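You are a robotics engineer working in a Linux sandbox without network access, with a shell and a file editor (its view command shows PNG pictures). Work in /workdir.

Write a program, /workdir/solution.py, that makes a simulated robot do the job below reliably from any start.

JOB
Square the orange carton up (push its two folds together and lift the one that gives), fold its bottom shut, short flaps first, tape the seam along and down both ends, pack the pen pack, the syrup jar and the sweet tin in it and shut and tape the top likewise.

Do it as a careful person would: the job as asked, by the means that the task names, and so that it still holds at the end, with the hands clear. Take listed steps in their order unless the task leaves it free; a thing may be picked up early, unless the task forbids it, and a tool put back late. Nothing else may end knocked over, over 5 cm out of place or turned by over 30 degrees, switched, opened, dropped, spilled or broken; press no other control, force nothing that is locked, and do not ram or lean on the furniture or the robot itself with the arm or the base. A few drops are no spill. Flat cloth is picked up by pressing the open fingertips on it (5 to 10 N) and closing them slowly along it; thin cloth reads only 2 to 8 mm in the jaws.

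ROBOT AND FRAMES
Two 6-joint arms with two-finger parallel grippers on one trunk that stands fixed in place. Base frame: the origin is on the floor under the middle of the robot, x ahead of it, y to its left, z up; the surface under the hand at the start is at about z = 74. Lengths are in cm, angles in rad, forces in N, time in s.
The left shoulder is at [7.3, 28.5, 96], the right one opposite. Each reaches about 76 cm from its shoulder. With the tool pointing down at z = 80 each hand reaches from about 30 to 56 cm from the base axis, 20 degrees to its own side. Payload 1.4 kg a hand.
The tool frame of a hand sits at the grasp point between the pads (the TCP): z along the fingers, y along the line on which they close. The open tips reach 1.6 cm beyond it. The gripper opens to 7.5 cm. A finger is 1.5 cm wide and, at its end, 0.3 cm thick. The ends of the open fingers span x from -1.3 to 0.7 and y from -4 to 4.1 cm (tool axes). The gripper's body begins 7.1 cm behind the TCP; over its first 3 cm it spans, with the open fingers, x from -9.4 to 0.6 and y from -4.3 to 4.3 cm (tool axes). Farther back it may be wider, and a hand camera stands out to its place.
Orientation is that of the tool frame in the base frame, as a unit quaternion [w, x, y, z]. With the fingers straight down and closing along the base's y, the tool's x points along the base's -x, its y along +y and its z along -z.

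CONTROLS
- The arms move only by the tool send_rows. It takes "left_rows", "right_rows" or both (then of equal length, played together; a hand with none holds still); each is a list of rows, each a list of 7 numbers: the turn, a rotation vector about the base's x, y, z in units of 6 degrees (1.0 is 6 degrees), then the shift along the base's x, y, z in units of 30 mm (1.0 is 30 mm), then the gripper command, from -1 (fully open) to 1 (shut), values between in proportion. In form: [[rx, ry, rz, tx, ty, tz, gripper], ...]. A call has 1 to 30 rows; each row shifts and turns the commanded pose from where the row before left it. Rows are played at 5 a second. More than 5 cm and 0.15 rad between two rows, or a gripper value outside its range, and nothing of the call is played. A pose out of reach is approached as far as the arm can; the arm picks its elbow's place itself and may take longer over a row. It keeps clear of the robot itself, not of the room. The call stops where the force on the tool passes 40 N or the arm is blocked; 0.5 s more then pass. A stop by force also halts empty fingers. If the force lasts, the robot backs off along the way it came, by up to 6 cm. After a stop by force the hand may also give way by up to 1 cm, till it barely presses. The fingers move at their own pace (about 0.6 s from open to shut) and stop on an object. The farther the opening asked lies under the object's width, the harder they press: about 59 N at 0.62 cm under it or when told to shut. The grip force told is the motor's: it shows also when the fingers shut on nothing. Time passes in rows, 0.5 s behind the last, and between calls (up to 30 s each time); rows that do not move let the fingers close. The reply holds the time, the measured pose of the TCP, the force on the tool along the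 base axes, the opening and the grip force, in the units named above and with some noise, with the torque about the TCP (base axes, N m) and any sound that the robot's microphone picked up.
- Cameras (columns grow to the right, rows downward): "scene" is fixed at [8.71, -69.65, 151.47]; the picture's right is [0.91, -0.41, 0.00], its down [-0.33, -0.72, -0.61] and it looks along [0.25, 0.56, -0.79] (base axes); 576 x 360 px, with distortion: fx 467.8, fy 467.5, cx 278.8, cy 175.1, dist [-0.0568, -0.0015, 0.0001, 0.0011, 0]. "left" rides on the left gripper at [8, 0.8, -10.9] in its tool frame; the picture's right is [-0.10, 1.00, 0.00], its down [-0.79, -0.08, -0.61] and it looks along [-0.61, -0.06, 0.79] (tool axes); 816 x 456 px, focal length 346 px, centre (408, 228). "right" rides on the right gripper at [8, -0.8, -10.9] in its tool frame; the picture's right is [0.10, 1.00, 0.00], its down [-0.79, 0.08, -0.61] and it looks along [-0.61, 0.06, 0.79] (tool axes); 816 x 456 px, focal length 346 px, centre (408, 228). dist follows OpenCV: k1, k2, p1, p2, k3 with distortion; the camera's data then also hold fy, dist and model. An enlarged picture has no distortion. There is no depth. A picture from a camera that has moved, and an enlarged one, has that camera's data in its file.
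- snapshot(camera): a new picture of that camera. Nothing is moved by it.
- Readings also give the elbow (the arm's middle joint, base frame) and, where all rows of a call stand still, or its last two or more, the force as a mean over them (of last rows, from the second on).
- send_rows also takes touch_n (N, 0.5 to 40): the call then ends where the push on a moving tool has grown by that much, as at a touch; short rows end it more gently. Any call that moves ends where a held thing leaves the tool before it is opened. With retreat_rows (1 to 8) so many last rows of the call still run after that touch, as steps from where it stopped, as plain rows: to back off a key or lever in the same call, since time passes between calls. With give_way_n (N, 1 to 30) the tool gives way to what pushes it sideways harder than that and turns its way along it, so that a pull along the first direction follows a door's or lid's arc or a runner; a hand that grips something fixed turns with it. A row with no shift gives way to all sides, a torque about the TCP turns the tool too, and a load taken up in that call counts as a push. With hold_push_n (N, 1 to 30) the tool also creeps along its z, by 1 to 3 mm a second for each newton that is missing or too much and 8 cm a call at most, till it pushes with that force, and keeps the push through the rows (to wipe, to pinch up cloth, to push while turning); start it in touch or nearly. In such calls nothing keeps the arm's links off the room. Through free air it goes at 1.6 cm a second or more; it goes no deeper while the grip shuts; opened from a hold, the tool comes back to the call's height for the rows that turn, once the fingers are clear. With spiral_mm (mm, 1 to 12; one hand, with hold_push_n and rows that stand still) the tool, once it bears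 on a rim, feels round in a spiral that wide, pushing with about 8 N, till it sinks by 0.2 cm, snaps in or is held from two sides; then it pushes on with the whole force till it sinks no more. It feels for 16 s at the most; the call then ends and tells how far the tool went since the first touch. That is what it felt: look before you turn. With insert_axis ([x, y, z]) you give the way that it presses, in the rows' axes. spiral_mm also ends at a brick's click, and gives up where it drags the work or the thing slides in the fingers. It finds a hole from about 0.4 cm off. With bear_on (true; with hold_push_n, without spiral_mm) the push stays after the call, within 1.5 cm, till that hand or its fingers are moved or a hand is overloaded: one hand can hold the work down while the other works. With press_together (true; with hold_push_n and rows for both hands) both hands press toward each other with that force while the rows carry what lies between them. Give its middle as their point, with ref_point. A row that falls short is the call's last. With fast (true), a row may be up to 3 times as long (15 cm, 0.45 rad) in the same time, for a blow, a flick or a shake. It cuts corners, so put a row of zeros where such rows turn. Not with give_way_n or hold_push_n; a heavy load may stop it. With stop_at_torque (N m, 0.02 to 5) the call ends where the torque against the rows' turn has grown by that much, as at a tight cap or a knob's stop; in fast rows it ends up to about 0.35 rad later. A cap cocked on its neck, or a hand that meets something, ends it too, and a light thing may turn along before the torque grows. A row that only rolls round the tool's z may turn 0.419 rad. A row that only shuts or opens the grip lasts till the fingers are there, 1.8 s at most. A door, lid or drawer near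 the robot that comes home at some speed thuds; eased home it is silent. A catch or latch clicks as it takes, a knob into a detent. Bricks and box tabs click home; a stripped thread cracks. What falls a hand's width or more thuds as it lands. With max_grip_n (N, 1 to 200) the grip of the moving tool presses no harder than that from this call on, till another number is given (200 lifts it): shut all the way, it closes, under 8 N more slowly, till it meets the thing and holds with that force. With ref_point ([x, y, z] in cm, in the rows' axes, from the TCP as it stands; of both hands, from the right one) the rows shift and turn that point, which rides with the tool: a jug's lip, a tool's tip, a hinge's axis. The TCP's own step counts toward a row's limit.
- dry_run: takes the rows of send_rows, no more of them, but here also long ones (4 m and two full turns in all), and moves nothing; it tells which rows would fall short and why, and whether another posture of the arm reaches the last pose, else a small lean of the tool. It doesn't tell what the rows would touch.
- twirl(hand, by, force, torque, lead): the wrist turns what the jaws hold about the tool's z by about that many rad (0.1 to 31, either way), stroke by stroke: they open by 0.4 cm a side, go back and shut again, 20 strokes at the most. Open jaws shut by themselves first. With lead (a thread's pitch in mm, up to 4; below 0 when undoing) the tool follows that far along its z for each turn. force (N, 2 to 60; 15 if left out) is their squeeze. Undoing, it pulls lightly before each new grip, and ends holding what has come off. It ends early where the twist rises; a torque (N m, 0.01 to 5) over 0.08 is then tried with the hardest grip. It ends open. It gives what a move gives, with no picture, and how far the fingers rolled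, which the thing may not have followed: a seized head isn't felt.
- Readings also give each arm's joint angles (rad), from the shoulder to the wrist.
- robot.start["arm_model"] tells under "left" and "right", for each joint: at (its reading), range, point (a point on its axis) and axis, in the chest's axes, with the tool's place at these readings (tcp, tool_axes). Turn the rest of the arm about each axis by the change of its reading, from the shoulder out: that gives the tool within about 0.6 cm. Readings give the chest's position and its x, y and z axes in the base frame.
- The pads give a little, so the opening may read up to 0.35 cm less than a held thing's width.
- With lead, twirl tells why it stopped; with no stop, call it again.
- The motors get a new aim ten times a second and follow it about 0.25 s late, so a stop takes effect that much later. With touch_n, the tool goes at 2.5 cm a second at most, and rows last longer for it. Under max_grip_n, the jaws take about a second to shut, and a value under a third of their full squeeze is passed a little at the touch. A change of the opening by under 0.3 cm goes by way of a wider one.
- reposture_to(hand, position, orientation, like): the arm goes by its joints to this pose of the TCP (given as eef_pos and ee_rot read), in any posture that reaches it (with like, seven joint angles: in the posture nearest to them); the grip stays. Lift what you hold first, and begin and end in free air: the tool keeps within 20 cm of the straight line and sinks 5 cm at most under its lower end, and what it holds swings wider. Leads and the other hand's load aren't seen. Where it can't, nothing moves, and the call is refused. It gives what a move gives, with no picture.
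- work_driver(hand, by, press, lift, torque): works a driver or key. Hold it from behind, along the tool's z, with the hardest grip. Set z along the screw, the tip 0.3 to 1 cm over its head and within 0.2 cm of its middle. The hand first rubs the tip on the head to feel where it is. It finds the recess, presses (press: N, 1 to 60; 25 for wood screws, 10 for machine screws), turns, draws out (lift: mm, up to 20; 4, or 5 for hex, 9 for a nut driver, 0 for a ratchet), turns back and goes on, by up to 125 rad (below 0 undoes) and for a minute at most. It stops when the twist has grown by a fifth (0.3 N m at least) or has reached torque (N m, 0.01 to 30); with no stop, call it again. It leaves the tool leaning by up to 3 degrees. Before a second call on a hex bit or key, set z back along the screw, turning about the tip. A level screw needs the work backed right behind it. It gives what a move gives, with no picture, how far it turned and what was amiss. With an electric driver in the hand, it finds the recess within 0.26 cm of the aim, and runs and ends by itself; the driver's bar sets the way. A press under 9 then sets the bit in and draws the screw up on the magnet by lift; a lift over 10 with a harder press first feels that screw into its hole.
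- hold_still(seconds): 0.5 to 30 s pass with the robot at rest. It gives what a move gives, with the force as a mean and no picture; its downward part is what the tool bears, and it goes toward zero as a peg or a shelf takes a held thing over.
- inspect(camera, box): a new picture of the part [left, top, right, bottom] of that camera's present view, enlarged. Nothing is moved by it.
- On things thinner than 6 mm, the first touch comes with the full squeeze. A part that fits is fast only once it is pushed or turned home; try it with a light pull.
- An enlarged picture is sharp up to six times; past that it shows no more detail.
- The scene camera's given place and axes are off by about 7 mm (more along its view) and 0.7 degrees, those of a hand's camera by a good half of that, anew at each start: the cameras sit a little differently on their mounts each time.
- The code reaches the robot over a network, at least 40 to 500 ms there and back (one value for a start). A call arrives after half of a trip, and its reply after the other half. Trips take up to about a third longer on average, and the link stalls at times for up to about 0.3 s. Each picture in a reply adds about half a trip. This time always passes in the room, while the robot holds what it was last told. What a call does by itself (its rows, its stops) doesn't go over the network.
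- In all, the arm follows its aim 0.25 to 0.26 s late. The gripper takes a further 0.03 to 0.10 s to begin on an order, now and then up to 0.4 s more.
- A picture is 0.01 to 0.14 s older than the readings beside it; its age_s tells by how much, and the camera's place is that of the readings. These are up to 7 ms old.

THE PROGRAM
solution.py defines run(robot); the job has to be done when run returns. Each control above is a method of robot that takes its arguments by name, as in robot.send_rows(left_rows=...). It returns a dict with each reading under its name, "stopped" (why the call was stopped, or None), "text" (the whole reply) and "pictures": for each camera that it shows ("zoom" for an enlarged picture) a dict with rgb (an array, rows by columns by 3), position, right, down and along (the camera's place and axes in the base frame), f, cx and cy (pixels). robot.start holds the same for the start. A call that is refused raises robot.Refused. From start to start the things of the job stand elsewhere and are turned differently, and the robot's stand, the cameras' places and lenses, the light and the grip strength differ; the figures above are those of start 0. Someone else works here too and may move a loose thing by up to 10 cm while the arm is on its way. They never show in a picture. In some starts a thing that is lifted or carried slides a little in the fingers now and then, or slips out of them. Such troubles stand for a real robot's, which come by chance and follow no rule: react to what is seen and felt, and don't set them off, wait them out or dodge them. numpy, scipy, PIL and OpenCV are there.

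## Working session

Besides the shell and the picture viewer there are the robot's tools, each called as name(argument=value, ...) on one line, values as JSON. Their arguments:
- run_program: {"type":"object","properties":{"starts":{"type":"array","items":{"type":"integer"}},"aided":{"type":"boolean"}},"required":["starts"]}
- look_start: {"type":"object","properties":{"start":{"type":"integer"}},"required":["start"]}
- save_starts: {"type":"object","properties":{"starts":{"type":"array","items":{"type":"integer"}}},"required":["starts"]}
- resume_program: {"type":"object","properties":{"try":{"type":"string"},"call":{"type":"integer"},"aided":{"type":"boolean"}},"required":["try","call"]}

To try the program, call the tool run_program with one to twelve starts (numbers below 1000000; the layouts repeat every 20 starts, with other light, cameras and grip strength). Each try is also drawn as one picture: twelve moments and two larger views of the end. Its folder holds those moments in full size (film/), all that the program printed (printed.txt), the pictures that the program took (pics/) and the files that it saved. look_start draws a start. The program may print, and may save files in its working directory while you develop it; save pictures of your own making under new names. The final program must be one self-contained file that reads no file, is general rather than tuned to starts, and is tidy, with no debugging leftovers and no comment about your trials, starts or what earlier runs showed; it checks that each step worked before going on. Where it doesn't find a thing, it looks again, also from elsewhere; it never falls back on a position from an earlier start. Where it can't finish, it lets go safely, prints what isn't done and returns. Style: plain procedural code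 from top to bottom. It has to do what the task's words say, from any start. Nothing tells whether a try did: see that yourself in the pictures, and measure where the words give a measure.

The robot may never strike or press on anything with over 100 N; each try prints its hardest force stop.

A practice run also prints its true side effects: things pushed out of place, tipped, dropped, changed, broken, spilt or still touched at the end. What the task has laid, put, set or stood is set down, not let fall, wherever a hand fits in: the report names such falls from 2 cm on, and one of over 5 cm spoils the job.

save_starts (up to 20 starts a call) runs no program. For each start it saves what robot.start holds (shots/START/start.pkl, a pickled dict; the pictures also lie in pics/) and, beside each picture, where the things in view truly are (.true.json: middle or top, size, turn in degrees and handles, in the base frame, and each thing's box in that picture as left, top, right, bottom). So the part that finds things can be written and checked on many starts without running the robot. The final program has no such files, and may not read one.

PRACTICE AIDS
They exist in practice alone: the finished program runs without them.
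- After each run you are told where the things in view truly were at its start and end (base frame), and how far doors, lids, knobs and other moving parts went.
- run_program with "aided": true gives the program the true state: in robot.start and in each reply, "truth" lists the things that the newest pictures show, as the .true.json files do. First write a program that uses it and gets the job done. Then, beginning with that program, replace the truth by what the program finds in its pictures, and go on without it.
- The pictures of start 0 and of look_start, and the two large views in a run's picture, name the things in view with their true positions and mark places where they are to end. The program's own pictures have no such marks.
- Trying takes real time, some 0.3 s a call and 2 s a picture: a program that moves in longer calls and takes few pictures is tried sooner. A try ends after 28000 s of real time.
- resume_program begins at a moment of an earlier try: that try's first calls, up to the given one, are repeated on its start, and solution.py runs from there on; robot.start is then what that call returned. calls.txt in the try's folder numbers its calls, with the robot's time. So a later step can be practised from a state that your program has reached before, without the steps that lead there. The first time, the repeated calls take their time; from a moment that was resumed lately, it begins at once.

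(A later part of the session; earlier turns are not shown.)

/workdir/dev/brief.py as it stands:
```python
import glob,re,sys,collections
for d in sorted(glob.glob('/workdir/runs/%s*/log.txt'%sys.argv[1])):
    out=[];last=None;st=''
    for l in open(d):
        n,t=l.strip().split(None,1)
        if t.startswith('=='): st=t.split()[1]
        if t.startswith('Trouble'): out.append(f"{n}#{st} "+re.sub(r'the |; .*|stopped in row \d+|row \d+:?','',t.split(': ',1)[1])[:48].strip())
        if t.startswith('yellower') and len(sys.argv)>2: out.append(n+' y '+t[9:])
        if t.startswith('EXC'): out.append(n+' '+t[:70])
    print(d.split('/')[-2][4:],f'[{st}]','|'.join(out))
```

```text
truly, at the start (base frame, cm): orange carton middle [40.6, -15.3, 74.2], turned -101.0 degrees; pen pack middle [53.8, 8.3, 75.1], turned -105.0 degrees; orange carton inside top [35.7, -14.3, 81.8], turned -101.0 degrees; syrup jar middle [54.1, 28.2, 75.9], turned 59.0 degrees; sweet tin middle [42.8, 4.9, 75.4], turned -177.0 degrees; orange carton front bottom flap middle [31.4, -13.5, 74.2], turned to 0.0 degrees (shut 90.0, open 0.0); orange carton left bottom flap middle [32.3, -10.6, 74.8], turned to 0.0 degrees (shut 90.0, open 0.0); orange carton left wall middle [41.1, -12.3, 74.8], turned to 2.0 degrees (shut 90.0, open 0.0); orange carton back bottom flap middle [28.5, -28.2, 75.1], turned to 0.0 degrees (shut 90.0, open 0.0); orange carton back wall middle [37.8, -30.0, 75.1], turned to 178.0 degrees (shut 90.0, open 0.0); orange carton right bottom flap middle [28.4, -31.3, 74.4], turned to -0.0 degrees (shut 90.0, open 0.0); orange carton right wall middle [37.2, -33.0, 74.4], turned to 2.0 degrees (shut 90.0, open 0.0); orange carton left top flap middle [50.0, -14.0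, 74.8], turned to 0.0 degrees (shut 90.0, open 0.0); orange carton front top flap middle [49.8, -17.0, 74.2], turned to 0.0 degrees (shut 90.0, open 0.0); orange carton back top flap middle [47.0, -31.7, 75.1], turned to 0.0 degrees (shut 90.0, open 0.0); orange carton right top flap middle [46.0, -34.6, 74.4], turned to -0.0 degrees (shut 90.0, open 0.0)
truly, at the end (base frame, cm): orange carton middle [43.7, 8.5, 79.7], turned -30.0 degrees; orange carton left top flap middle [34.2, 5.2, 84.9], turned to 90.1 degrees (shut 90.0, open 0.0); orange carton left wall middle [30.8, 7.0, 79.7], turned to 87.9 degrees (shut 90.0, open 0.0); orange carton front top flap middle [41.8, 5.2, 85.3], turned to 90.3 degrees (shut 90.0, open 0.0); red tape gun middle [38.9, -25.5, 82.7], turned 65.0 degrees; orange carton back top flap middle [38.4, -1.8, 85.3], turned to 90.2 degrees (shut 90.0, open 0.0); orange carton right top flap middle [46.0, -1.9, 84.8], turned to 92.4 degrees (shut 90.0, open 0.0); orange carton back wall middle [36.5, -5.1, 79.7], turned to 92.1 degrees (shut 90.0, open 0.0); orange carton back bottom flap middle [38.4, -1.8, 74.2], turned to 90.0 degrees (shut 90.0, open 0.0); orange carton right wall middle [49.3, -3.7, 79.7], turned to 87.9 degrees (shut 90.0, open 0.0)
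truly, parts that move: orange carton front bottom flap turns from 90 (shut) to 0 (open) degrees: 0 at the start, -7.2 to 90.4 on the way, 90 at the end; orange carton left bottom flap turns from 90 (shut) to 0 (open) degrees: 0 at the start, -1.7 to 172 on the way, 89.7 at the end; orange carton left wall turns from 90 (shut) to 0 (open) degrees: 2 at the start, 2 to 135 on the way, 87.9 at the end; orange carton back bottom flap turns from 90 (shut) to 0 (open) degrees: 0 at the start, -0.5 to 90.4 on the way, 90 at the end; orange carton back wall turns from 90 (shut) to 0 (open) degrees: 178 at the start, 45 to 178 on the way, 92.1 at the end; orange carton right bottom flap turns from 90 (shut) to 0 (open) degrees: -0 at the start, -0 to 172 on the way, 89.7 at the end; orange carton right wall turns from 90 (shut) to 0 (open) degrees: 2 at the start, 2 to 135 on the way, 87.9 at the end; orange carton left top flap turns from 90 (shut) to 0 (open) degrees: 0 at the start, -1.5 to 170.6 on the way, 90.1 at the end

start 82: the program ran to its end; ended at 1070 s after 485 calls; force stops 0; side effects: none; picture: runs/093_start82/film.png
truly, at the start (base frame, cm): orange carton middle [39.9, -13.6, 74.2], turned -76.0 degrees; pen pack middle [55.5, 26.1, 75.1], turned -68.0 degrees; orange carton inside top [35.1, -14.8, 81.8], turned -76.0 degrees; syrup jar middle [37.2, 24.3, 75.9], turned -122.0 degrees; sweet tin middle [40.6, 6.5, 75.4], turned -42.0 degrees; orange carton left bottom flap middle [30.5, -12.8, 74.8], turned to 0.0 degrees (shut 90.0, open 0.0); orange carton front bottom flap middle [30.8, -15.8, 74.2], turned to 0.0 degrees (shut 90.0, open 0.0); orange carton left wall middle [39.2, -10.7, 74.8], turned to 2.0 degrees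 (shut 90.0, open 0.0); orange carton back bottom flap middle [34.4, -30.4, 75.1], turned to 0.0 degrees (shut 90.0, open 0.0); orange carton left top flap middle [47.9, -8.5, 74.8], turned to 0.0 degrees (shut 90.0, open 0.0); orange carton back wall middle [43.5, -28.1, 75.1], turned to 178.0 degrees (shut 90.0, open 0.0); orange carton front top flap middle [49.0, -11.3, 74.2], turned to 0.0 degrees (shut 90.0, open 0.0); orange carton right bottom flap middle [35.5, -33.2, 74.4], turned to -0.0 degrees (shut 90.0, open 0.0); orange carton right wall middle [44.2, -31.1, 74.4], turned to 2.0 degrees (shut 90.0, open 0.0); orange carton back top flap middle [52.6, -25.9, 75.1], turned to 0.0 degrees (shut 90.0, open 0.0); orange carton right top flap middle [53.0, -28.9, 74.4], turned to -0.0 degrees (shut 90.0, open 0.0)
truly, at the end (base frame, cm): orange carton middle [43.4, 8.4, 79.7], turned -26.0 degrees; red tape gun middle [45.0, -57.0, 76.9], turned 28.0 degrees; orange carton left top flap middle [34.3, 4.5, 84.8], turned to 92.1 degrees (shut 90.0, open 0.0); orange carton left wall middle [30.8, 6.0, 79.7], turned to 87.5 degrees (shut 90.0, open 0.0); orange carton front top flap middle [41.8, 5.0, 85.3], turned to 90.4 degrees (shut 90.0, open 0.0); orange carton back top flap middle [39.0, -2.3, 85.3], turned to 90.2 degrees (shut 90.0, open 0.0); orange carton right top flap middle [46.6, -1.8, 84.5], turned to 96.7 degrees (shut 90.0, open 0.0); orange carton back wall middle [37.4, -5.7, 79.7], turned to 92.5 degrees (shut 90.0, open 0.0); orange carton back bottom flap middle [39.0, -2.3, 74.2], turned to 90.0 degrees (shut 90.0, open 0.0); orange carton right wall middle [50.0, -3.3, 79.7], turned to 87.5 degrees (shut 90.0, open 0.0)
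truly, parts that move: orange carton left bottom flap turns from 90 (shut) to 0 (open) degrees: 0 at the start, -0.8 to 172 on the way, 89.7 at the end; orange carton front bottom flap turns from 90 (shut) to 0 (open) degrees: 0 at the start, -8 to 90.5 on the way, 90 at the end; orange carton left wall turns from 90 (shut) to 0 (open) degrees: 2 at the start, 2 to 135 on the way, 87.5 at the end; orange carton back bottom flap turns from 90 (shut) to 0 (open) degrees: 0 at the start, -2 to 90.4 on the way, 90 at the end; orange carton left top flap turns from 90 (shut) to 0 (open) degrees: 0 at the start, -1.8 to 172 on the way, 92.1 at the end; orange carton back wall turns from 90 (shut) to 0 (open) degrees: 178 at the start, 45 to 178 on the way, 92.5 at the end; orange carton front top flap turns from 90 (shut) to 0 (open) degrees: 0 at the start, -7.2 to 90.4 on the way, 90.4 at the end; orange carton right bottom flap turns from 90 (shut) to 0 (open) degrees: -0 at the start, -0 to 172 on the way, 89.7 at the end

start 84: the program ran to its end; ended at 890 s after 489 calls; force stops 0; side effects: none; picture: runs/093_start84/film.png
truly, at the start (base frame, cm): orange carton middle [39.0, -9.3, 74.2], turned -95.0 degrees; pen pack middle [37.7, 11.9, 75.1], turned -137.0 degrees; orange carton inside top [34.1, -8.8, 81.8], turned -95.0 degrees; syrup jar middle [63.6, 18.1, 75.9], turned -62.0 degrees; sweet tin middle [55.0, 23.4, 75.4], turned 67.0 degrees; orange carton left bottom flap middle [30.3, -5.5, 74.8], turned to 0.0 degrees (shut 90.0, open 0.0); orange carton front bottom flap middle [29.7, -8.5, 74.2], turned to 0.0 degrees (shut 90.0, open 0.0); orange carton back bottom flap middle [28.4, -23.4, 75.1], turned to 0.0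 degrees (shut 90.0, open 0.0); orange carton left wall middle [39.3, -6.2, 74.8], turned to 2.0 degrees (shut 90.0, open 0.0); orange carton right bottom flap middle [28.6, -26.4, 74.4], turned to -0.0 degrees (shut 90.0, open 0.0); orange carton back wall middle [37.8, -24.2, 75.1], turned to 178.0 degrees (shut 90.0, open 0.0); orange carton right wall middle [37.5, -27.2, 74.4], turned to 2.0 degrees (shut 90.0, open 0.0); orange carton left top flap middle [48.2, -7.0, 74.8], turned to 0.0 degrees (shut 90.0, open 0.0); orange carton front top flap middle [48.4, -10.0, 74.2], turned to 0.0 degrees (shut 90.0, open 0.0); orange carton back top flap middle [47.1, -25.0, 75.1], turned to 0.0 degrees (shut 90.0, open 0.0); orange carton right top flap middle [46.5, -27.9, 74.4], turned to -0.0 degrees (shut 90.0, open 0.0)
truly, at the end (base frame, cm): orange carton middle [43.5, 7.8, 79.7], turned -30.0 degrees; red tape gun middle [46.8, -52.9, 76.9], turned 25.0 degrees; orange carton left top flap middle [33.8, 4.5, 84.7], turned to 93.6 degrees (shut 90.0, open 0.0); orange carton left wall middle [30.5, 6.3, 79.7], turned to 89.3 degrees (shut 90.0, open 0.0); orange carton front top flap middle [41.6, 4.5, 85.3], turned to 90.5 degrees (shut 90.0, open 0.0); orange carton back top flap middle [37.9, -2.3, 85.3], turned to 90.4 degrees (shut 90.0, open 0.0); orange carton right top flap middle [45.7, -2.3, 84.6], turned to 95.1 degrees (shut 90.0, open 0.0); orange carton back wall middle [36.0, -5.6, 79.7], turned to 90.7 degrees (shut 90.0, open 0.0); orange carton right wall middle [49.0, -4.2, 79.7], turned to 89.3 degrees (shut 90.0, open 0.0)
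truly, parts that move: orange carton left bottom flap turns from 90 (shut) to 0 (open) degrees: 0 at the start, -0.8 to 172 on the way, 89.7 at the end; orange carton front bottom flap turns from 90 (shut) to 0 (open) degrees: 0 at the start, -7.4 to 90.5 on the way, 90 at the end; orange carton back bottom flap turns from 90 (shut) to 0 (open) degrees: 0 at the start, 0 to 90.6 on the way, 90 at the end; orange carton left wall turns from 90 (shut) to 0 (open) degrees: 2 at the start, 2 to 135 on the way, 89.3 at the end; orange carton right bottom flap turns from 90 (shut) to 0 (open) degrees: -0 at the start, -0 to 172 on the way, 89.7 at the end; orange carton back wall turns from 90 (shut) to 0 (open) degrees: 178 at the start, 45 to 178 on the way, 90.7 at the end; orange carton right wall turns from 90 (shut) to 0 (open) degrees: 2 at the start, 2 to 135 on the way, 89.3 at the end; orange carton left top flap turns from 90 (shut) to 0 (open) degrees: 0 at the start, -1.5 to 172 on the way, 93.6 at the end

start 85: the program ran to its end; ended at 922 s after 503 calls; force stops 0; side effects: none; picture: runs/093_start85/film.png
truly, at the start (base frame, cm): orange carton middle [48.9, -13.7, 74.2], turned -81.0 degrees; pen pack middle [61.1, 6.4, 75.1], turned -178.0 degrees; orange carton inside top [44.0, -14.5, 81.8], turned -81.0 degrees; syrup jar middle [50.7, 20.3, 75.9], turned 130.0 degrees; sweet tin middle [47.5, 2.7, 75.4], turned -25.0 degrees; orange carton back bottom flap middle [42.1, -30.0, 75.1], turned to 0.0 degrees (shut 90.0, open 0.0); orange carton front bottom flap middle [39.7, -15.2, 74.2], turned to 0.0 degrees (shut 90.0, open 0.0); orange carton left bottom flap middle [39.6, -12.2, 74.8], turned to 0.0 degrees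 (shut 90.0, open 0.0); orange carton back wall middle [51.3, -28.5, 75.1], turned to 178.0 degrees (shut 90.0, open 0.0); orange carton left wall middle [48.5, -10.7, 74.8], turned to 2.0 degrees (shut 90.0, open 0.0); orange carton back top flap middle [60.6, -27.0, 75.1], turned to 0.0 degrees (shut 90.0, open 0.0); orange carton left top flap middle [57.3, -9.3, 74.8], turned to 0.0 degrees (shut 90.0, open 0.0); orange carton front top flap middle [58.2, -12.2, 74.2], turned to 0.0 degrees (shut 90.0, open 0.0); red tape gun middle [47.9, -56.4, 76.9], turned -21.0 degrees
truly, at the end (base frame, cm): orange carton middle [43.9, 8.3, 79.7], turned -27.0 degrees; red tape gun middle [47.8, -56.9, 76.9], turned -21.0 degrees; orange carton left top flap middle [34.5, 4.7, 84.9], turned to 90.3 degrees (shut 90.0, open 0.0); orange carton left wall middle [31.1, 6.3, 79.7], turned to 87.9 degrees (shut 90.0, open 0.0); orange carton front top flap middle [42.1, 5.0, 85.3], turned to 90.3 degrees (shut 90.0, open 0.0); orange carton back top flap middle [39.1, -2.2, 85.3], turned to 90.2 degrees (shut 90.0, open 0.0); orange carton right top flap middle [46.6, -1.9, 84.8], turned to 91.3 degrees (shut 90.0, open 0.0); orange carton back wall middle [37.3, -5.6, 79.7], turned to 92.1 degrees (shut 90.0, open 0.0); orange carton right wall middle [50.1, -3.5, 79.7], turned to 87.9 degrees (shut 90.0, open 0.0)
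truly, parts that move: orange carton back bottom flap turns from 90 (shut) to 0 (open) degrees: 0 at the start, 0 to 90.4 on the way, 90 at the end; orange carton front bottom flap turns from 90 (shut) to 0 (open) degrees: 0 at the start, -6.8 to 90.4 on the way, 90 at the end; orange carton left bottom flap turns from 90 (shut) to 0 (open) degrees: 0 at the start, 0 to 172 on the way, 89.7 at the end; orange carton back wall turns from 90 (shut) to 0 (open) degrees: 178 at the start, 45 to 178 on the way, 92.1 at the end; orange carton left wall turns from 90 (shut) to 0 (open) degrees: 2 at the start, 2 to 135 on the way, 87.9 at the end; orange carton back top flap turns from 90 (shut) to 0 (open) degrees: 0 at the start, -1.7 to 90.4 on the way, 90.2 at the end; orange carton left top flap turns from 90 (shut) to 0 (open) degrees: 0 at the start, -1.9 to 172 on the way, 90.3 at the end; orange carton front top flap turns from 90 (shut) to 0 (open) degrees: 0 at the start, -6.8 to 90.3 on the way, 90.3 at the end

start 86: the program ran to its end; ended at 1074 s after 504 calls; force stops 0; side effects: none; picture: runs/093_start86/film.png
truly, at the start (base frame, cm): orange carton middle [42.8, -22.3, 74.2], turned -102.0 degrees; pen pack middle [59.3, 13.6, 75.1], turned -83.0 degrees; orange carton inside top [37.9, -21.3, 81.8], turned -102.0 degrees; syrup jar middle [34.2, 9.0, 75.9], turned 12.0 degrees; sweet tin middle [57.2, -6.3, 75.4], turned -74.0 degrees; orange carton back bottom flap middle [30.4, -35.0, 75.1], turned to 0.0 degrees (shut 90.0, open 0.0); orange carton front bottom flap middle [33.6, -20.3, 74.2], turned to 0.0 degrees (shut 90.0, open 0.0); orange carton left bottom flap middle [34.6, -17.5, 74.8], turned to 0.0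 degrees (shut 90.0, open 0.0); orange carton right bottom flap middle [30.1, -38.0, 74.4], turned to -0.0 degrees (shut 90.0, open 0.0); orange carton back wall middle [39.5, -37.0, 75.1], turned to 178.0 degrees (shut 90.0, open 0.0); orange carton left wall middle [43.4, -19.4, 74.8], turned to 2.0 degrees (shut 90.0, open 0.0); orange carton right wall middle [38.9, -39.9, 74.4], turned to 2.0 degrees (shut 90.0, open 0.0); orange carton back top flap middle [48.7, -39.0, 75.1], turned to 0.0 degrees (shut 90.0, open 0.0); orange carton front top flap middle [51.9, -24.4, 74.2], turned to 0.0 degrees (shut 90.0, open 0.0); orange carton left top flap middle [52.2, -21.3, 74.8], turned to 0.0 degrees (shut 90.0, open 0.0); orange carton right top flap middle [47.7, -41.9, 74.4], turned to -0.0 degrees (shut 90.0, open 0.0)
truly, at the end (base frame, cm): orange carton middle [43.1, 8.4, 79.7], turned -29.0 degrees; red tape gun middle [53.8, -61.3, 76.9], turned 38.0 degrees; orange carton left top flap middle [33.5, 5.0, 84.9], turned to 90.2 degrees (shut 90.0, open 0.0); orange carton left wall middle [30.1, 6.8, 79.7], turned to 88.8 degrees (shut 90.0, open 0.0); orange carton front top flap middle [41.2, 5.1, 85.3], turned to 90.3 degrees (shut 90.0, open 0.0); orange carton back top flap middle [37.8, -1.9, 85.3], turned to 90.2 degrees (shut 90.0, open 0.0); orange carton right top flap middle [45.5, -1.8, 84.7], turned to 92.6 degrees (shut 90.0, open 0.0); orange carton back wall middle [35.9, -5.2, 79.7], turned to 91.2 degrees (shut 90.0, open 0.0); orange carton right wall middle [48.9, -3.6, 79.7], turned to 88.8 degrees (shut 90.0, open 0.0)
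truly, parts that move: orange carton back bottom flap turns from 90 (shut) to 0 (open) degrees: 0 at the start, -1.7 to 90.5 on the way, 90 at the end; orange carton front bottom flap turns from 90 (shut) to 0 (open) degrees: 0 at the start, -7.6 to 90.4 on the way, 90 at the end; orange carton left bottom flap turns from 90 (shut) to 0 (open) degrees: 0 at the start, -2.6 to 172 on the way, 89.7 at the end; orange carton right bottom flap turns from 90 (shut) to 0 (open) degrees: -0 at the start, -0 to 170.2 on the way, 89.7 at the end; orange carton back wall turns from 90 (shut) to 0 (open) degrees: 178 at the start, 45 to 178 on the way, 91.2 at the end; orange carton left wall turns from 90 (shut) to 0 (open) degrees: 2 at the start, 2 to 135 on the way, 88.8 at the end; orange carton right wall turns from 90 (shut) to 0 (open) degrees: 2 at the start, 2 to 135 on the way, 88.8 at the end; orange carton back top flap turns from 90 (shut) to 0 (open) degrees: 0 at the start, 0 to 90.5 on the way, 90.2 at the end

start 87: the program ran to its end; ended at 958 s after 541 calls; force stops 0; side effects: none; picture: runs/093_start87/film.png
truly, at the start (base frame, cm): orange carton middle [28.5, -22.1, 74.2], turned -70.0 degrees; pen pack middle [39.1, -0.4, 75.1], turned -37.0 degrees; orange carton inside top [23.8, -23.8, 81.8], turned -70.0 degrees; syrup jar middle [26.9, 6.9, 75.9], turned 147.0 degrees; sweet tin middle [53.7, 8.9, 75.4], turned 131.0 degrees; orange carton left wall middle [27.5, -19.3, 74.8], turned to 2.0 degrees (shut 90.0, open 0.0); orange carton back wall middle [33.6, -36.2, 75.1], turned to 178.0 degrees (shut 90.0, open 0.0); orange carton left top flap middle [35.9, -16.2, 74.8], turned to 0.0 degrees (shut 90.0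, open 0.0); orange carton front top flap middle [37.3, -18.9, 74.2], turned to 0.0 degrees (shut 90.0, open 0.0); orange carton left bottom flap middle [19.0, -22.4, 74.8], turned to 0.0 degrees (shut 90.0, open 0.0); orange carton front bottom flap middle [19.7, -25.4, 74.2], turned to 0.0 degrees (shut 90.0, open 0.0); orange carton back top flap middle [42.4, -33.0, 75.1], turned to 0.0 degrees (shut 90.0, open 0.0); orange carton back bottom flap middle [24.8, -39.4, 75.1], turned to 0.0 degrees (shut 90.0, open 0.0); leaflet middle [63.9, -21.9, 87.3], turned -97.0 degrees
truly, at the end (base frame, cm): orange carton middle [43.2, 8.0, 79.7], turned -25.0 degrees; red tape gun middle [43.7, -66.4, 76.9], turned -16.0 degrees; orange carton left top flap middle [34.1, 3.9, 84.9], turned to 90.8 degrees (shut 90.0, open 0.0); orange carton left wall middle [30.5, 5.4, 79.7], turned to 87.7 degrees (shut 90.0, open 0.0); orange carton front top flap middle [41.6, 4.5, 85.3], turned to 90.1 degrees (shut 90.0, open 0.0); orange carton back top flap middle [38.8, -2.7, 85.3], turned to 90.2 degrees (shut 90.0, open 0.0); orange carton back wall middle [37.2, -6.2, 79.7], turned to 92.3 degrees (shut 90.0, open 0.0)
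truly, parts that move: orange carton left wall turns from 90 (shut) to 0 (open) degrees: 2 at the start, 2 to 135 on the way, 87.7 at the end; orange carton back wall turns from 90 (shut) to 0 (open) degrees: 178 at the start, 45 to 178 on the way, 92.3 at the end; orange carton left top flap turns from 90 (shut) to 0 (open) degrees: 0 at the start, -1.5 to 172 on the way, 90.8 at the end; orange carton front top flap turns from 90 (shut) to 0 (open) degrees: 0 at the start, -7.7 to 90.3 on the way, 90.1 at the end; orange carton left bottom flap turns from 90 (shut) to 0 (open) degrees: 0 at the start, -1.8 to 172 on the way, 89.7 at the end; orange carton front bottom flap turns from 90 (shut) to 0 (open) degrees: 0 at the start, -8.3 to 90.4 on the way, 90 at the end; orange carton back top flap turns from 90 (shut) to 0 (open) degrees: 0 at the start, -0.4 to 90.4 on the way, 90.2 at the end; orange carton back bottom flap turns from 90 (shut) to 0 (open) degrees: 0 at the start, -0.6 to 90.4 on the way, 90 at the end

start 88: the program ran to its end; ended at 1053 s after 563 calls; force stops 0; side effects: none; picture: runs/093_start88/film.png
truly, at the start (base frame, cm): orange carton middle [34.1, -14.9, 74.2], turned -88.0 degrees; pen pack middle [54.5, 5.7, 75.1], turned 153.0 degrees; orange carton inside top [29.1, -15.0, 81.8], turned -88.0 degrees; syrup jar middle [36.6, 4.8, 75.9], turned -26.0 degrees; sweet tin middle [33.8, 13.0, 75.4], turned 158.0 degrees; orange carton back wall middle [34.5, -29.9, 75.1], turned to 178.0 degrees (shut 90.0, open 0.0); orange carton back bottom flap middle [25.1, -30.1, 75.1], turned to 0.0 degrees (shut 90.0, open 0.0); orange carton right wall middle [34.6, -32.9, 74.4], turned to 2.0 degrees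 (shut 90.0, open 0.0); orange carton right bottom flap middle [25.6, -33.1, 74.4], turned to -0.0 degrees (shut 90.0, open 0.0); orange carton front bottom flap middle [24.7, -15.1, 74.2], turned to 0.0 degrees (shut 90.0, open 0.0); orange carton left wall middle [34.0, -11.9, 74.8], turned to 2.0 degrees (shut 90.0, open 0.0); orange carton left bottom flap middle [25.0, -12.1, 74.8], turned to 0.0 degrees (shut 90.0, open 0.0); orange carton back top flap middle [43.9, -29.6, 75.1], turned to 0.0 degrees (shut 90.0, open 0.0); orange carton right top flap middle [43.5, -32.6, 74.4], turned to -0.0 degrees (shut 90.0, open 0.0); orange carton front top flap middle [43.4, -14.6, 74.2], turned to 0.0 degrees (shut 90.0, open 0.0); orange carton left top flap middle [43.0, -11.6, 74.8], turned to 0.0 degrees (shut 90.0, open 0.0)
truly, at the end (base frame, cm): orange carton middle [43.8, 8.9, 79.7], turned -30.0 degrees; red tape gun middle [37.4, -58.0, 76.9], turned 20.0 degrees; orange carton left top flap middle [34.4, 5.7, 84.9], turned to 90.6 degrees (shut 90.0, open 0.0); orange carton left wall middle [31.0, 7.5, 79.7], turned to 87.4 degrees (shut 90.0, open 0.0); orange carton front top flap middle [41.9, 5.6, 85.3], turned to 90.3 degrees (shut 90.0, open 0.0); orange carton back top flap middle [38.6, -1.4, 85.3], turned to 90.2 degrees (shut 90.0, open 0.0); orange carton right top flap middle [46.1, -1.5, 84.7], turned to 92.7 degrees (shut 90.0, open 0.0); orange carton back wall middle [36.6, -4.7, 79.7], turned to 92.6 degrees (shut 90.0, open 0.0); orange carton back bottom flap middle [38.6, -1.4, 74.2], turned to 90.0 degrees (shut 90.0, open 0.0); orange carton right wall middle [49.4, -3.3, 79.7], turned to 87.4 degrees (shut 90.0, open 0.0)
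truly, parts that move: orange carton back wall turns from 90 (shut) to 0 (open) degrees: 178 at the start, 45 to 178 on the way, 92.6 at the end; orange carton back bottom flap turns from 90 (shut) to 0 (open) degrees: 0 at the start, -0.5 to 90.4 on the way, 90 at the end; orange carton right wall turns from 90 (shut) to 0 (open) degrees: 2 at the start, 2 to 135 on the way, 87.4 at the end; orange carton right bottom flap turns from 90 (shut) to 0 (open) degrees: -0 at the start, -0 to 172 on the way, 89.7 at the end; orange carton front bottom flap turns from 90 (shut) to 0 (open) degrees: 0 at the start, -7.9 to 90.4 on the way, 90 at the end; orange carton left wall turns from 90 (shut) to 0 (open) degrees: 2 at the start, 2 to 135 on the way, 87.4 at the end; orange carton left bottom flap turns from 90 (shut) to 0 (open) degrees: 0 at the start, -0.8 to 172 on the way, 89.7 at the end; orange carton back top flap turns from 90 (shut) to 0 (open) degrees: 0 at the start, -1 to 90.4 on the way, 90.2 at the end

start 89: the program ran to its end; ended at 970 s after 530 calls; force stops 0; side effects: none; picture: runs/093_start89/film.png
truly, at the start (base frame, cm): orange carton middle [46.4, -10.3, 74.2], turned -78.0 degrees; pen pack middle [53.3, 9.0, 75.1], turned -11.0 degrees; orange carton inside top [41.5, -11.3, 81.8], turned -78.0 degrees; syrup jar middle [43.1, 26.4, 75.9], turned 117.0 degrees; sweet tin middle [44.4, 18.4, 75.4], turned 14.0 degrees; orange carton left bottom flap middle [36.9, -9.2, 74.8], turned to 0.0 degrees (shut 90.0, open 0.0); orange carton front bottom flap middle [37.2, -12.3, 74.2], turned to 0.0 degrees (shut 90.0, open 0.0); orange carton left wall middle [45.7, -7.4, 74.8], turned to 2.0 degrees (shut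 90.0, open 0.0); orange carton back bottom flap middle [40.3, -26.9, 75.1], turned to 0.0 degrees (shut 90.0, open 0.0); orange carton right bottom flap middle [41.3, -29.8, 74.4], turned to -0.0 degrees (shut 90.0, open 0.0); orange carton back wall middle [49.4, -25.0, 75.1], turned to 178.0 degrees (shut 90.0, open 0.0); orange carton left top flap middle [54.5, -5.5, 74.8], turned to 0.0 degrees (shut 90.0, open 0.0); orange carton right wall middle [50.1, -27.9, 74.4], turned to 2.0 degrees (shut 90.0, open 0.0); orange carton front top flap middle [55.5, -8.4, 74.2], turned to 0.0 degrees (shut 90.0, open 0.0); orange carton back top flap middle [58.6, -23.0, 75.1], turned to 0.0 degrees (shut 90.0, open 0.0); orange carton right top flap middle [58.9, -26.1, 74.4], turned to -0.0 degrees (shut 90.0, open 0.0)
truly, at the end (base frame, cm): orange carton middle [43.9, 8.3, 79.7], turned -27.0 degrees; sweet tin middle [45.2, 2.2, 76.1], turned 33.0 degrees; red tape gun middle [60.2, -51.7, 76.9], turned 10.0 degrees; orange carton left top flap middle [34.4, 4.6, 84.9], turned to 90.0 degrees (shut 90.0, open 0.0); orange carton left wall middle [31.0, 6.2, 79.7], turned to 89.0 degrees (shut 90.0, open 0.0); orange carton front top flap middle [42.1, 4.9, 85.3], turned to 90.0 degrees (shut 90.0, open 0.0); orange carton back top flap middle [38.9, -2.1, 85.3], turned to 90.3 degrees (shut 90.0, open 0.0); orange carton right top flap middle [46.6, -1.7, 84.7], turned to 93.1 degrees (shut 90.0, open 0.0); orange carton back wall middle [37.2, -5.5, 79.7], turned to 91.0 degrees (shut 90.0, open 0.0); orange carton right wall middle [50.1, -3.4, 79.7], turned to 89.0 degrees (shut 90.0, open 0.0)
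truly, parts that move: orange carton left bottom flap turns from 90 (shut) to 0 (open) degrees: 0 at the start, -3.2 to 172 on the way, 89.7 at the end; orange carton front bottom flap turns from 90 (shut) to 0 (open) degrees: 0 at the start, -7.3 to 90.3 on the way, 90 at the end; orange carton left wall turns from 90 (shut) to 0 (open) degrees: 2 at the start, 2 to 135 on the way, 89 at the end; orange carton back bottom flap turns from 90 (shut) to 0 (open) degrees: 0 at the start, -1.3 to 90.4 on the way, 90 at the end; orange carton right bottom flap turns from 90 (shut) to 0 (open) degrees: -0 at the start, -0 to 172 on the way, 89.7 at the end; orange carton back wall turns from 90 (shut) to 0 (open) degrees: 178 at the start, 45 to 178 on the way, 91 at the end; orange carton left top flap turns from 90 (shut) to 0 (open) degrees: 0 at the start, -1.8 to 172 on the way, 90 at the end; orange carton right wall turns from 90 (shut) to 0 (open) degrees: 2 at the start, 2 to 135 on the way, 89 at the end

start 94: the program ran to its end; ended at 987 s after 503 calls; force stops 0; side effects: none; picture: runs/093_start94/film.png
truly, at the start (base frame, cm): orange carton middle [36.0, -16.6, 74.2], turned -67.0 degrees; pen pack middle [28.6, 19.0, 75.1], turned -68.0 degrees; orange carton inside top [31.4, -18.5, 81.8], turned -67.0 degrees; syrup jar middle [30.8, 4.4, 75.9], turned -83.0 degrees; sweet tin middle [38.6, 5.8, 75.4], turned -115.0 degrees; orange carton left wall middle [34.8, -13.9, 74.8], turned to 2.0 degrees (shut 90.0, open 0.0); orange carton left bottom flap middle [26.5, -17.3, 74.8], turned to 0.0 degrees (shut 90.0, open 0.0); orange carton front bottom flap middle [27.3, -20.2, 74.2], turned to 0.0 degrees (shut 90.0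, open 0.0); orange carton back wall middle [41.7, -30.5, 75.1], turned to 178.0 degrees (shut 90.0, open 0.0); orange carton back bottom flap middle [33.1, -34.1, 75.1], turned to 0.0 degrees (shut 90.0, open 0.0); orange carton left top flap middle [43.1, -10.4, 74.8], turned to 0.0 degrees (shut 90.0, open 0.0); orange carton front top flap middle [44.7, -13.0, 74.2], turned to 0.0 degrees (shut 90.0, open 0.0); orange carton right bottom flap middle [34.6, -36.7, 74.4], turned to -0.0 degrees (shut 90.0, open 0.0); orange carton back top flap middle [50.4, -26.9, 75.1], turned to 0.0 degrees (shut 90.0, open 0.0); leaflet middle [66.8, -19.1, 87.3], turned -88.0 degrees; red tape gun middle [35.8, -58.5, 76.9], turned 19.0 degrees
truly, at the end (base frame, cm): orange carton middle [43.7, 8.6, 79.7], turned -25.0 degrees; red tape gun middle [36.1, -58.6, 76.9], turned 20.0 degrees; orange carton left top flap middle [34.4, 4.6, 84.7], turned to 92.5 degrees (shut 90.0, open 0.0); orange carton left wall middle [30.9, 6.1, 79.7], turned to 88.7 degrees (shut 90.0, open 0.0); orange carton front top flap middle [42.1, 5.1, 85.3], turned to 90.4 degrees (shut 90.0, open 0.0); orange carton back top flap middle [39.0, -2.0, 85.3], turned to 90.3 degrees (shut 90.0, open 0.0); orange carton right top flap middle [46.7, -1.4, 84.6], turned to 94.5 degrees (shut 90.0, open 0.0); orange carton back wall middle [37.4, -5.4, 79.7], turned to 91.3 degrees (shut 90.0, open 0.0); orange carton back bottom flap middle [39.0, -2.0, 74.2], turned to 90.0 degrees (shut 90.0, open 0.0); orange carton right wall middle [50.2, -3.0, 79.7], turned to 88.7 degrees (shut 90.0, open 0.0)
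truly, parts that move: orange carton left wall turns from 90 (shut) to 0 (open) degrees: 2 at the start, 2 to 135 on the way, 88.7 at the end; orange carton left bottom flap turns from 90 (shut) to 0 (open) degrees: 0 at the start, -1.2 to 172 on the way, 89.7 at the end; orange carton front bottom flap turns from 90 (shut) to 0 (open) degrees: 0 at the start, -7.4 to 90.5 on the way, 90 at the end; orange carton back wall turns from 90 (shut) to 0 (open) degrees: 178 at the start, 45 to 178 on the way, 91.3 at the end; orange carton back bottom flap turns from 90 (shut) to 0 (open) degrees: 0 at the start, -2.1 to 90.4 on the way, 90 at the end; orange carton left top flap turns from 90 (shut) to 0 (open) degrees: 0 at the start, -1.8 to 172 on the way, 92.5 at the end; orange carton front top flap turns from 90 (shut) to 0 (open) degrees: 0 at the start, -7.6 to 90.4 on the way, 90.4 at the end; orange carton right bottom flap turns from 90 (shut) to 0 (open) degrees: -0 at the start, -0 to 172 on the way, 89.7 at the end
```

```bash
cd /workdir; python3 dev/brief.py 093 | cut -c1-700; grep -c wiggle runs/093*/log.txt | tr '\n' ' '
```

```text
start63 [end] 
start73 [end] 
start80 [1] 28#1 pen pack is not where it was seen.|73#1 syrup jar is not where it was seen.|108#1 syrup jar is not where it was seen.|143#1 syrup jar is not where it was seen.|174#1 syrup jar is not where it was seen.|205#1 syrup jar is not where it was seen.|240#1 syrup jar is not where it was seen.|271#1 syrup jar is not where it was seen.|271 EXC Defeat('several tries to move the goods aside failed') ['experimen
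start81 [12] 482#11 (right hand): held thing left tool|515#12 tape gun is not where it was seen.|542#12 tape gun is not where it was seen.|569#12 tape gun is not where it was seen.|596#12 tape gun is not where it was seen.|623#12 tape gun is not where it was seen.|623 EXC Defeat('several tries to move the tape gun failed') ['experiment:1
start82 [end] 
start84 [end] 
start85 [end] 
start86 [end] 
start87 [end] 
start88 [end] 
start89 [end] 337#10 fingers did not get down behind near flap.
start94 [end] 479#11 (right hand): held thing left tool
runs/093_start63/log.txt:0 runs/093_start73/log.txt:0 runs/093_start80/log.txt:0 runs/093_start81/log.txt:0 runs/093_start82/log.txt:0 runs/093_start84/log.txt:0 runs/093_start85/log.txt:0 runs/093_start86/log.txt:0 runs/093_start87/log.txt:1 runs/093_start88/log.txt:0 runs/093_start89/log.txt:4 runs/093_start94/log.txt:0 
```

```bash
cd /workdir; ls; wc -l src/*; cat runs/093_start80/log.txt | head -60; ls runs/093_start80/pics | head -40
```

```text
dev
lg
mk
mkfinal
pics
py
runs
sheet
shots
solution.py
src
start0
v
  427 src/1_arm.py
  439 src/2_see.py
  865 src/3_job.py
 1731 total
0 == 0 0s 17:25:15
3 fla [ 30.7 -24.5] sh12 fl0.94 E[-0.8  0.5] -0 0
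6 pen 38,1,-3 .94 E1.5
6 jar 19,8 .86 E1.0
6 tin 32,19 .88 E1.0
6 gun NOT .00 
8 gun 29,-61,5 .97 E0.9
8 == 1 8s 17:25:31
10 pen NOT .45 
12 pen 38,1,-3 .94 E1.6
14 pen NOT .45 
16 pen 38,1,-3 .94 E1.5
18 pen NOT .47 
20 pen 37,1,-3 .94 E1.6
22 pen NOT .45 
24 pen 37,1,-3 .94 E1.6
26 pen NOT .49 
28 pen 38,1,-3 .94 E1.6
28 Trouble while trying to move the goods aside: the pen pack is not where it was seen.
29 trouble  [ 31.5 -25. ]  l [-4.6 42.8 29.3] F[ 2.2 -2.4  3.4] r [ -8.2 -28.6  29.5] F[-0.8  1.1 -2.1]
35 pen 38,1,-3 .94 E1.6
35 jar 19,8 .86 E1.0
35 tin 32,19 .88 E1.0
37 pen NOT .44 
39 pen 37,1,-3 .94 E1.6
41 pen NOT .42 
43 pen 38,1,-3 .94 E1.6
45 pen 38,1,-4 .59 E1.0
48 grip pen pack 4.45
55 jar NOT .33 
57 jar 19,8 .86 E1.0
59 jar NOT .25 
61 jar 19,8 .87 E1.0
63 jar NOT .32 
65 jar 19,8 .87 E1.0
67 jar NOT .35 
69 jar 19,8 .88 E1.0
71 jar NOT .28 
73 jar 19,8 .88 E1.0
73 Trouble while trying to move the goods aside: the syrup jar is not where it was seen.
74 trouble  [ 31.5 -25. ]  l [-4.9 42.9 29.3] F[-0.7 -1.  -1. ] r [ -8.2 -28.6  29.5] F[-0.1 -0.3  0.7]
80 pen 44,21,2 .52 E1.1
80 jar 19,8 .88 E1.0
80 tin 32,19 .89 E1.0
82 pen 45,22,1 .66 E1.5
84 pen 46,21,0 .72 E1.1
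86 pen NOT .44 
88 pen 45,22,2 .94 E1.3
90 jar NOT .33 
92 jar 19,8 .88 E1.0
94 jar NOT .35 
96 jar 19,8 .87 E1.0
98 jar NOT .49 
100 jar 19,8 .87 E1.0
102 jar NOT .28 
104 jar 19,8 .87 E1.0
106 jar NOT .30 
108 jar 19,8 .88 E1.1
108 Trouble while trying to move the goods aside: the syrup jar is not where it was seen.
109 trouble  [ 31.5 -25. ]  l [-5.  43.1 29.1] F[ 2.3 -3.7  2.9] r [ -8.3 -28.6  29.5] F[ 0.  -1.3  0. ]
000_left.json
000_left.png
000_right.json
000_right.png
000_scene.json
000_scene.png
002_left.json
002_left.png
003_right.json
003_right.png
005_left.json
005_left.png
007_right.json
007_right.png
009_right.json
009_right.png
012_left.json
012_left.png
014_left.json
014_left.png
017_left.json
017_left.png
019_left.json
019_left.png
022_left.json
022_left.png
024_left.json
024_left.png
027_left.json
027_left.png
029_left.json
029_left.png
032_left.json
032_left.png
034_left.json
034_left.png
035_zoom.json
035_zoom.png
042_left.json
042_left.png
```

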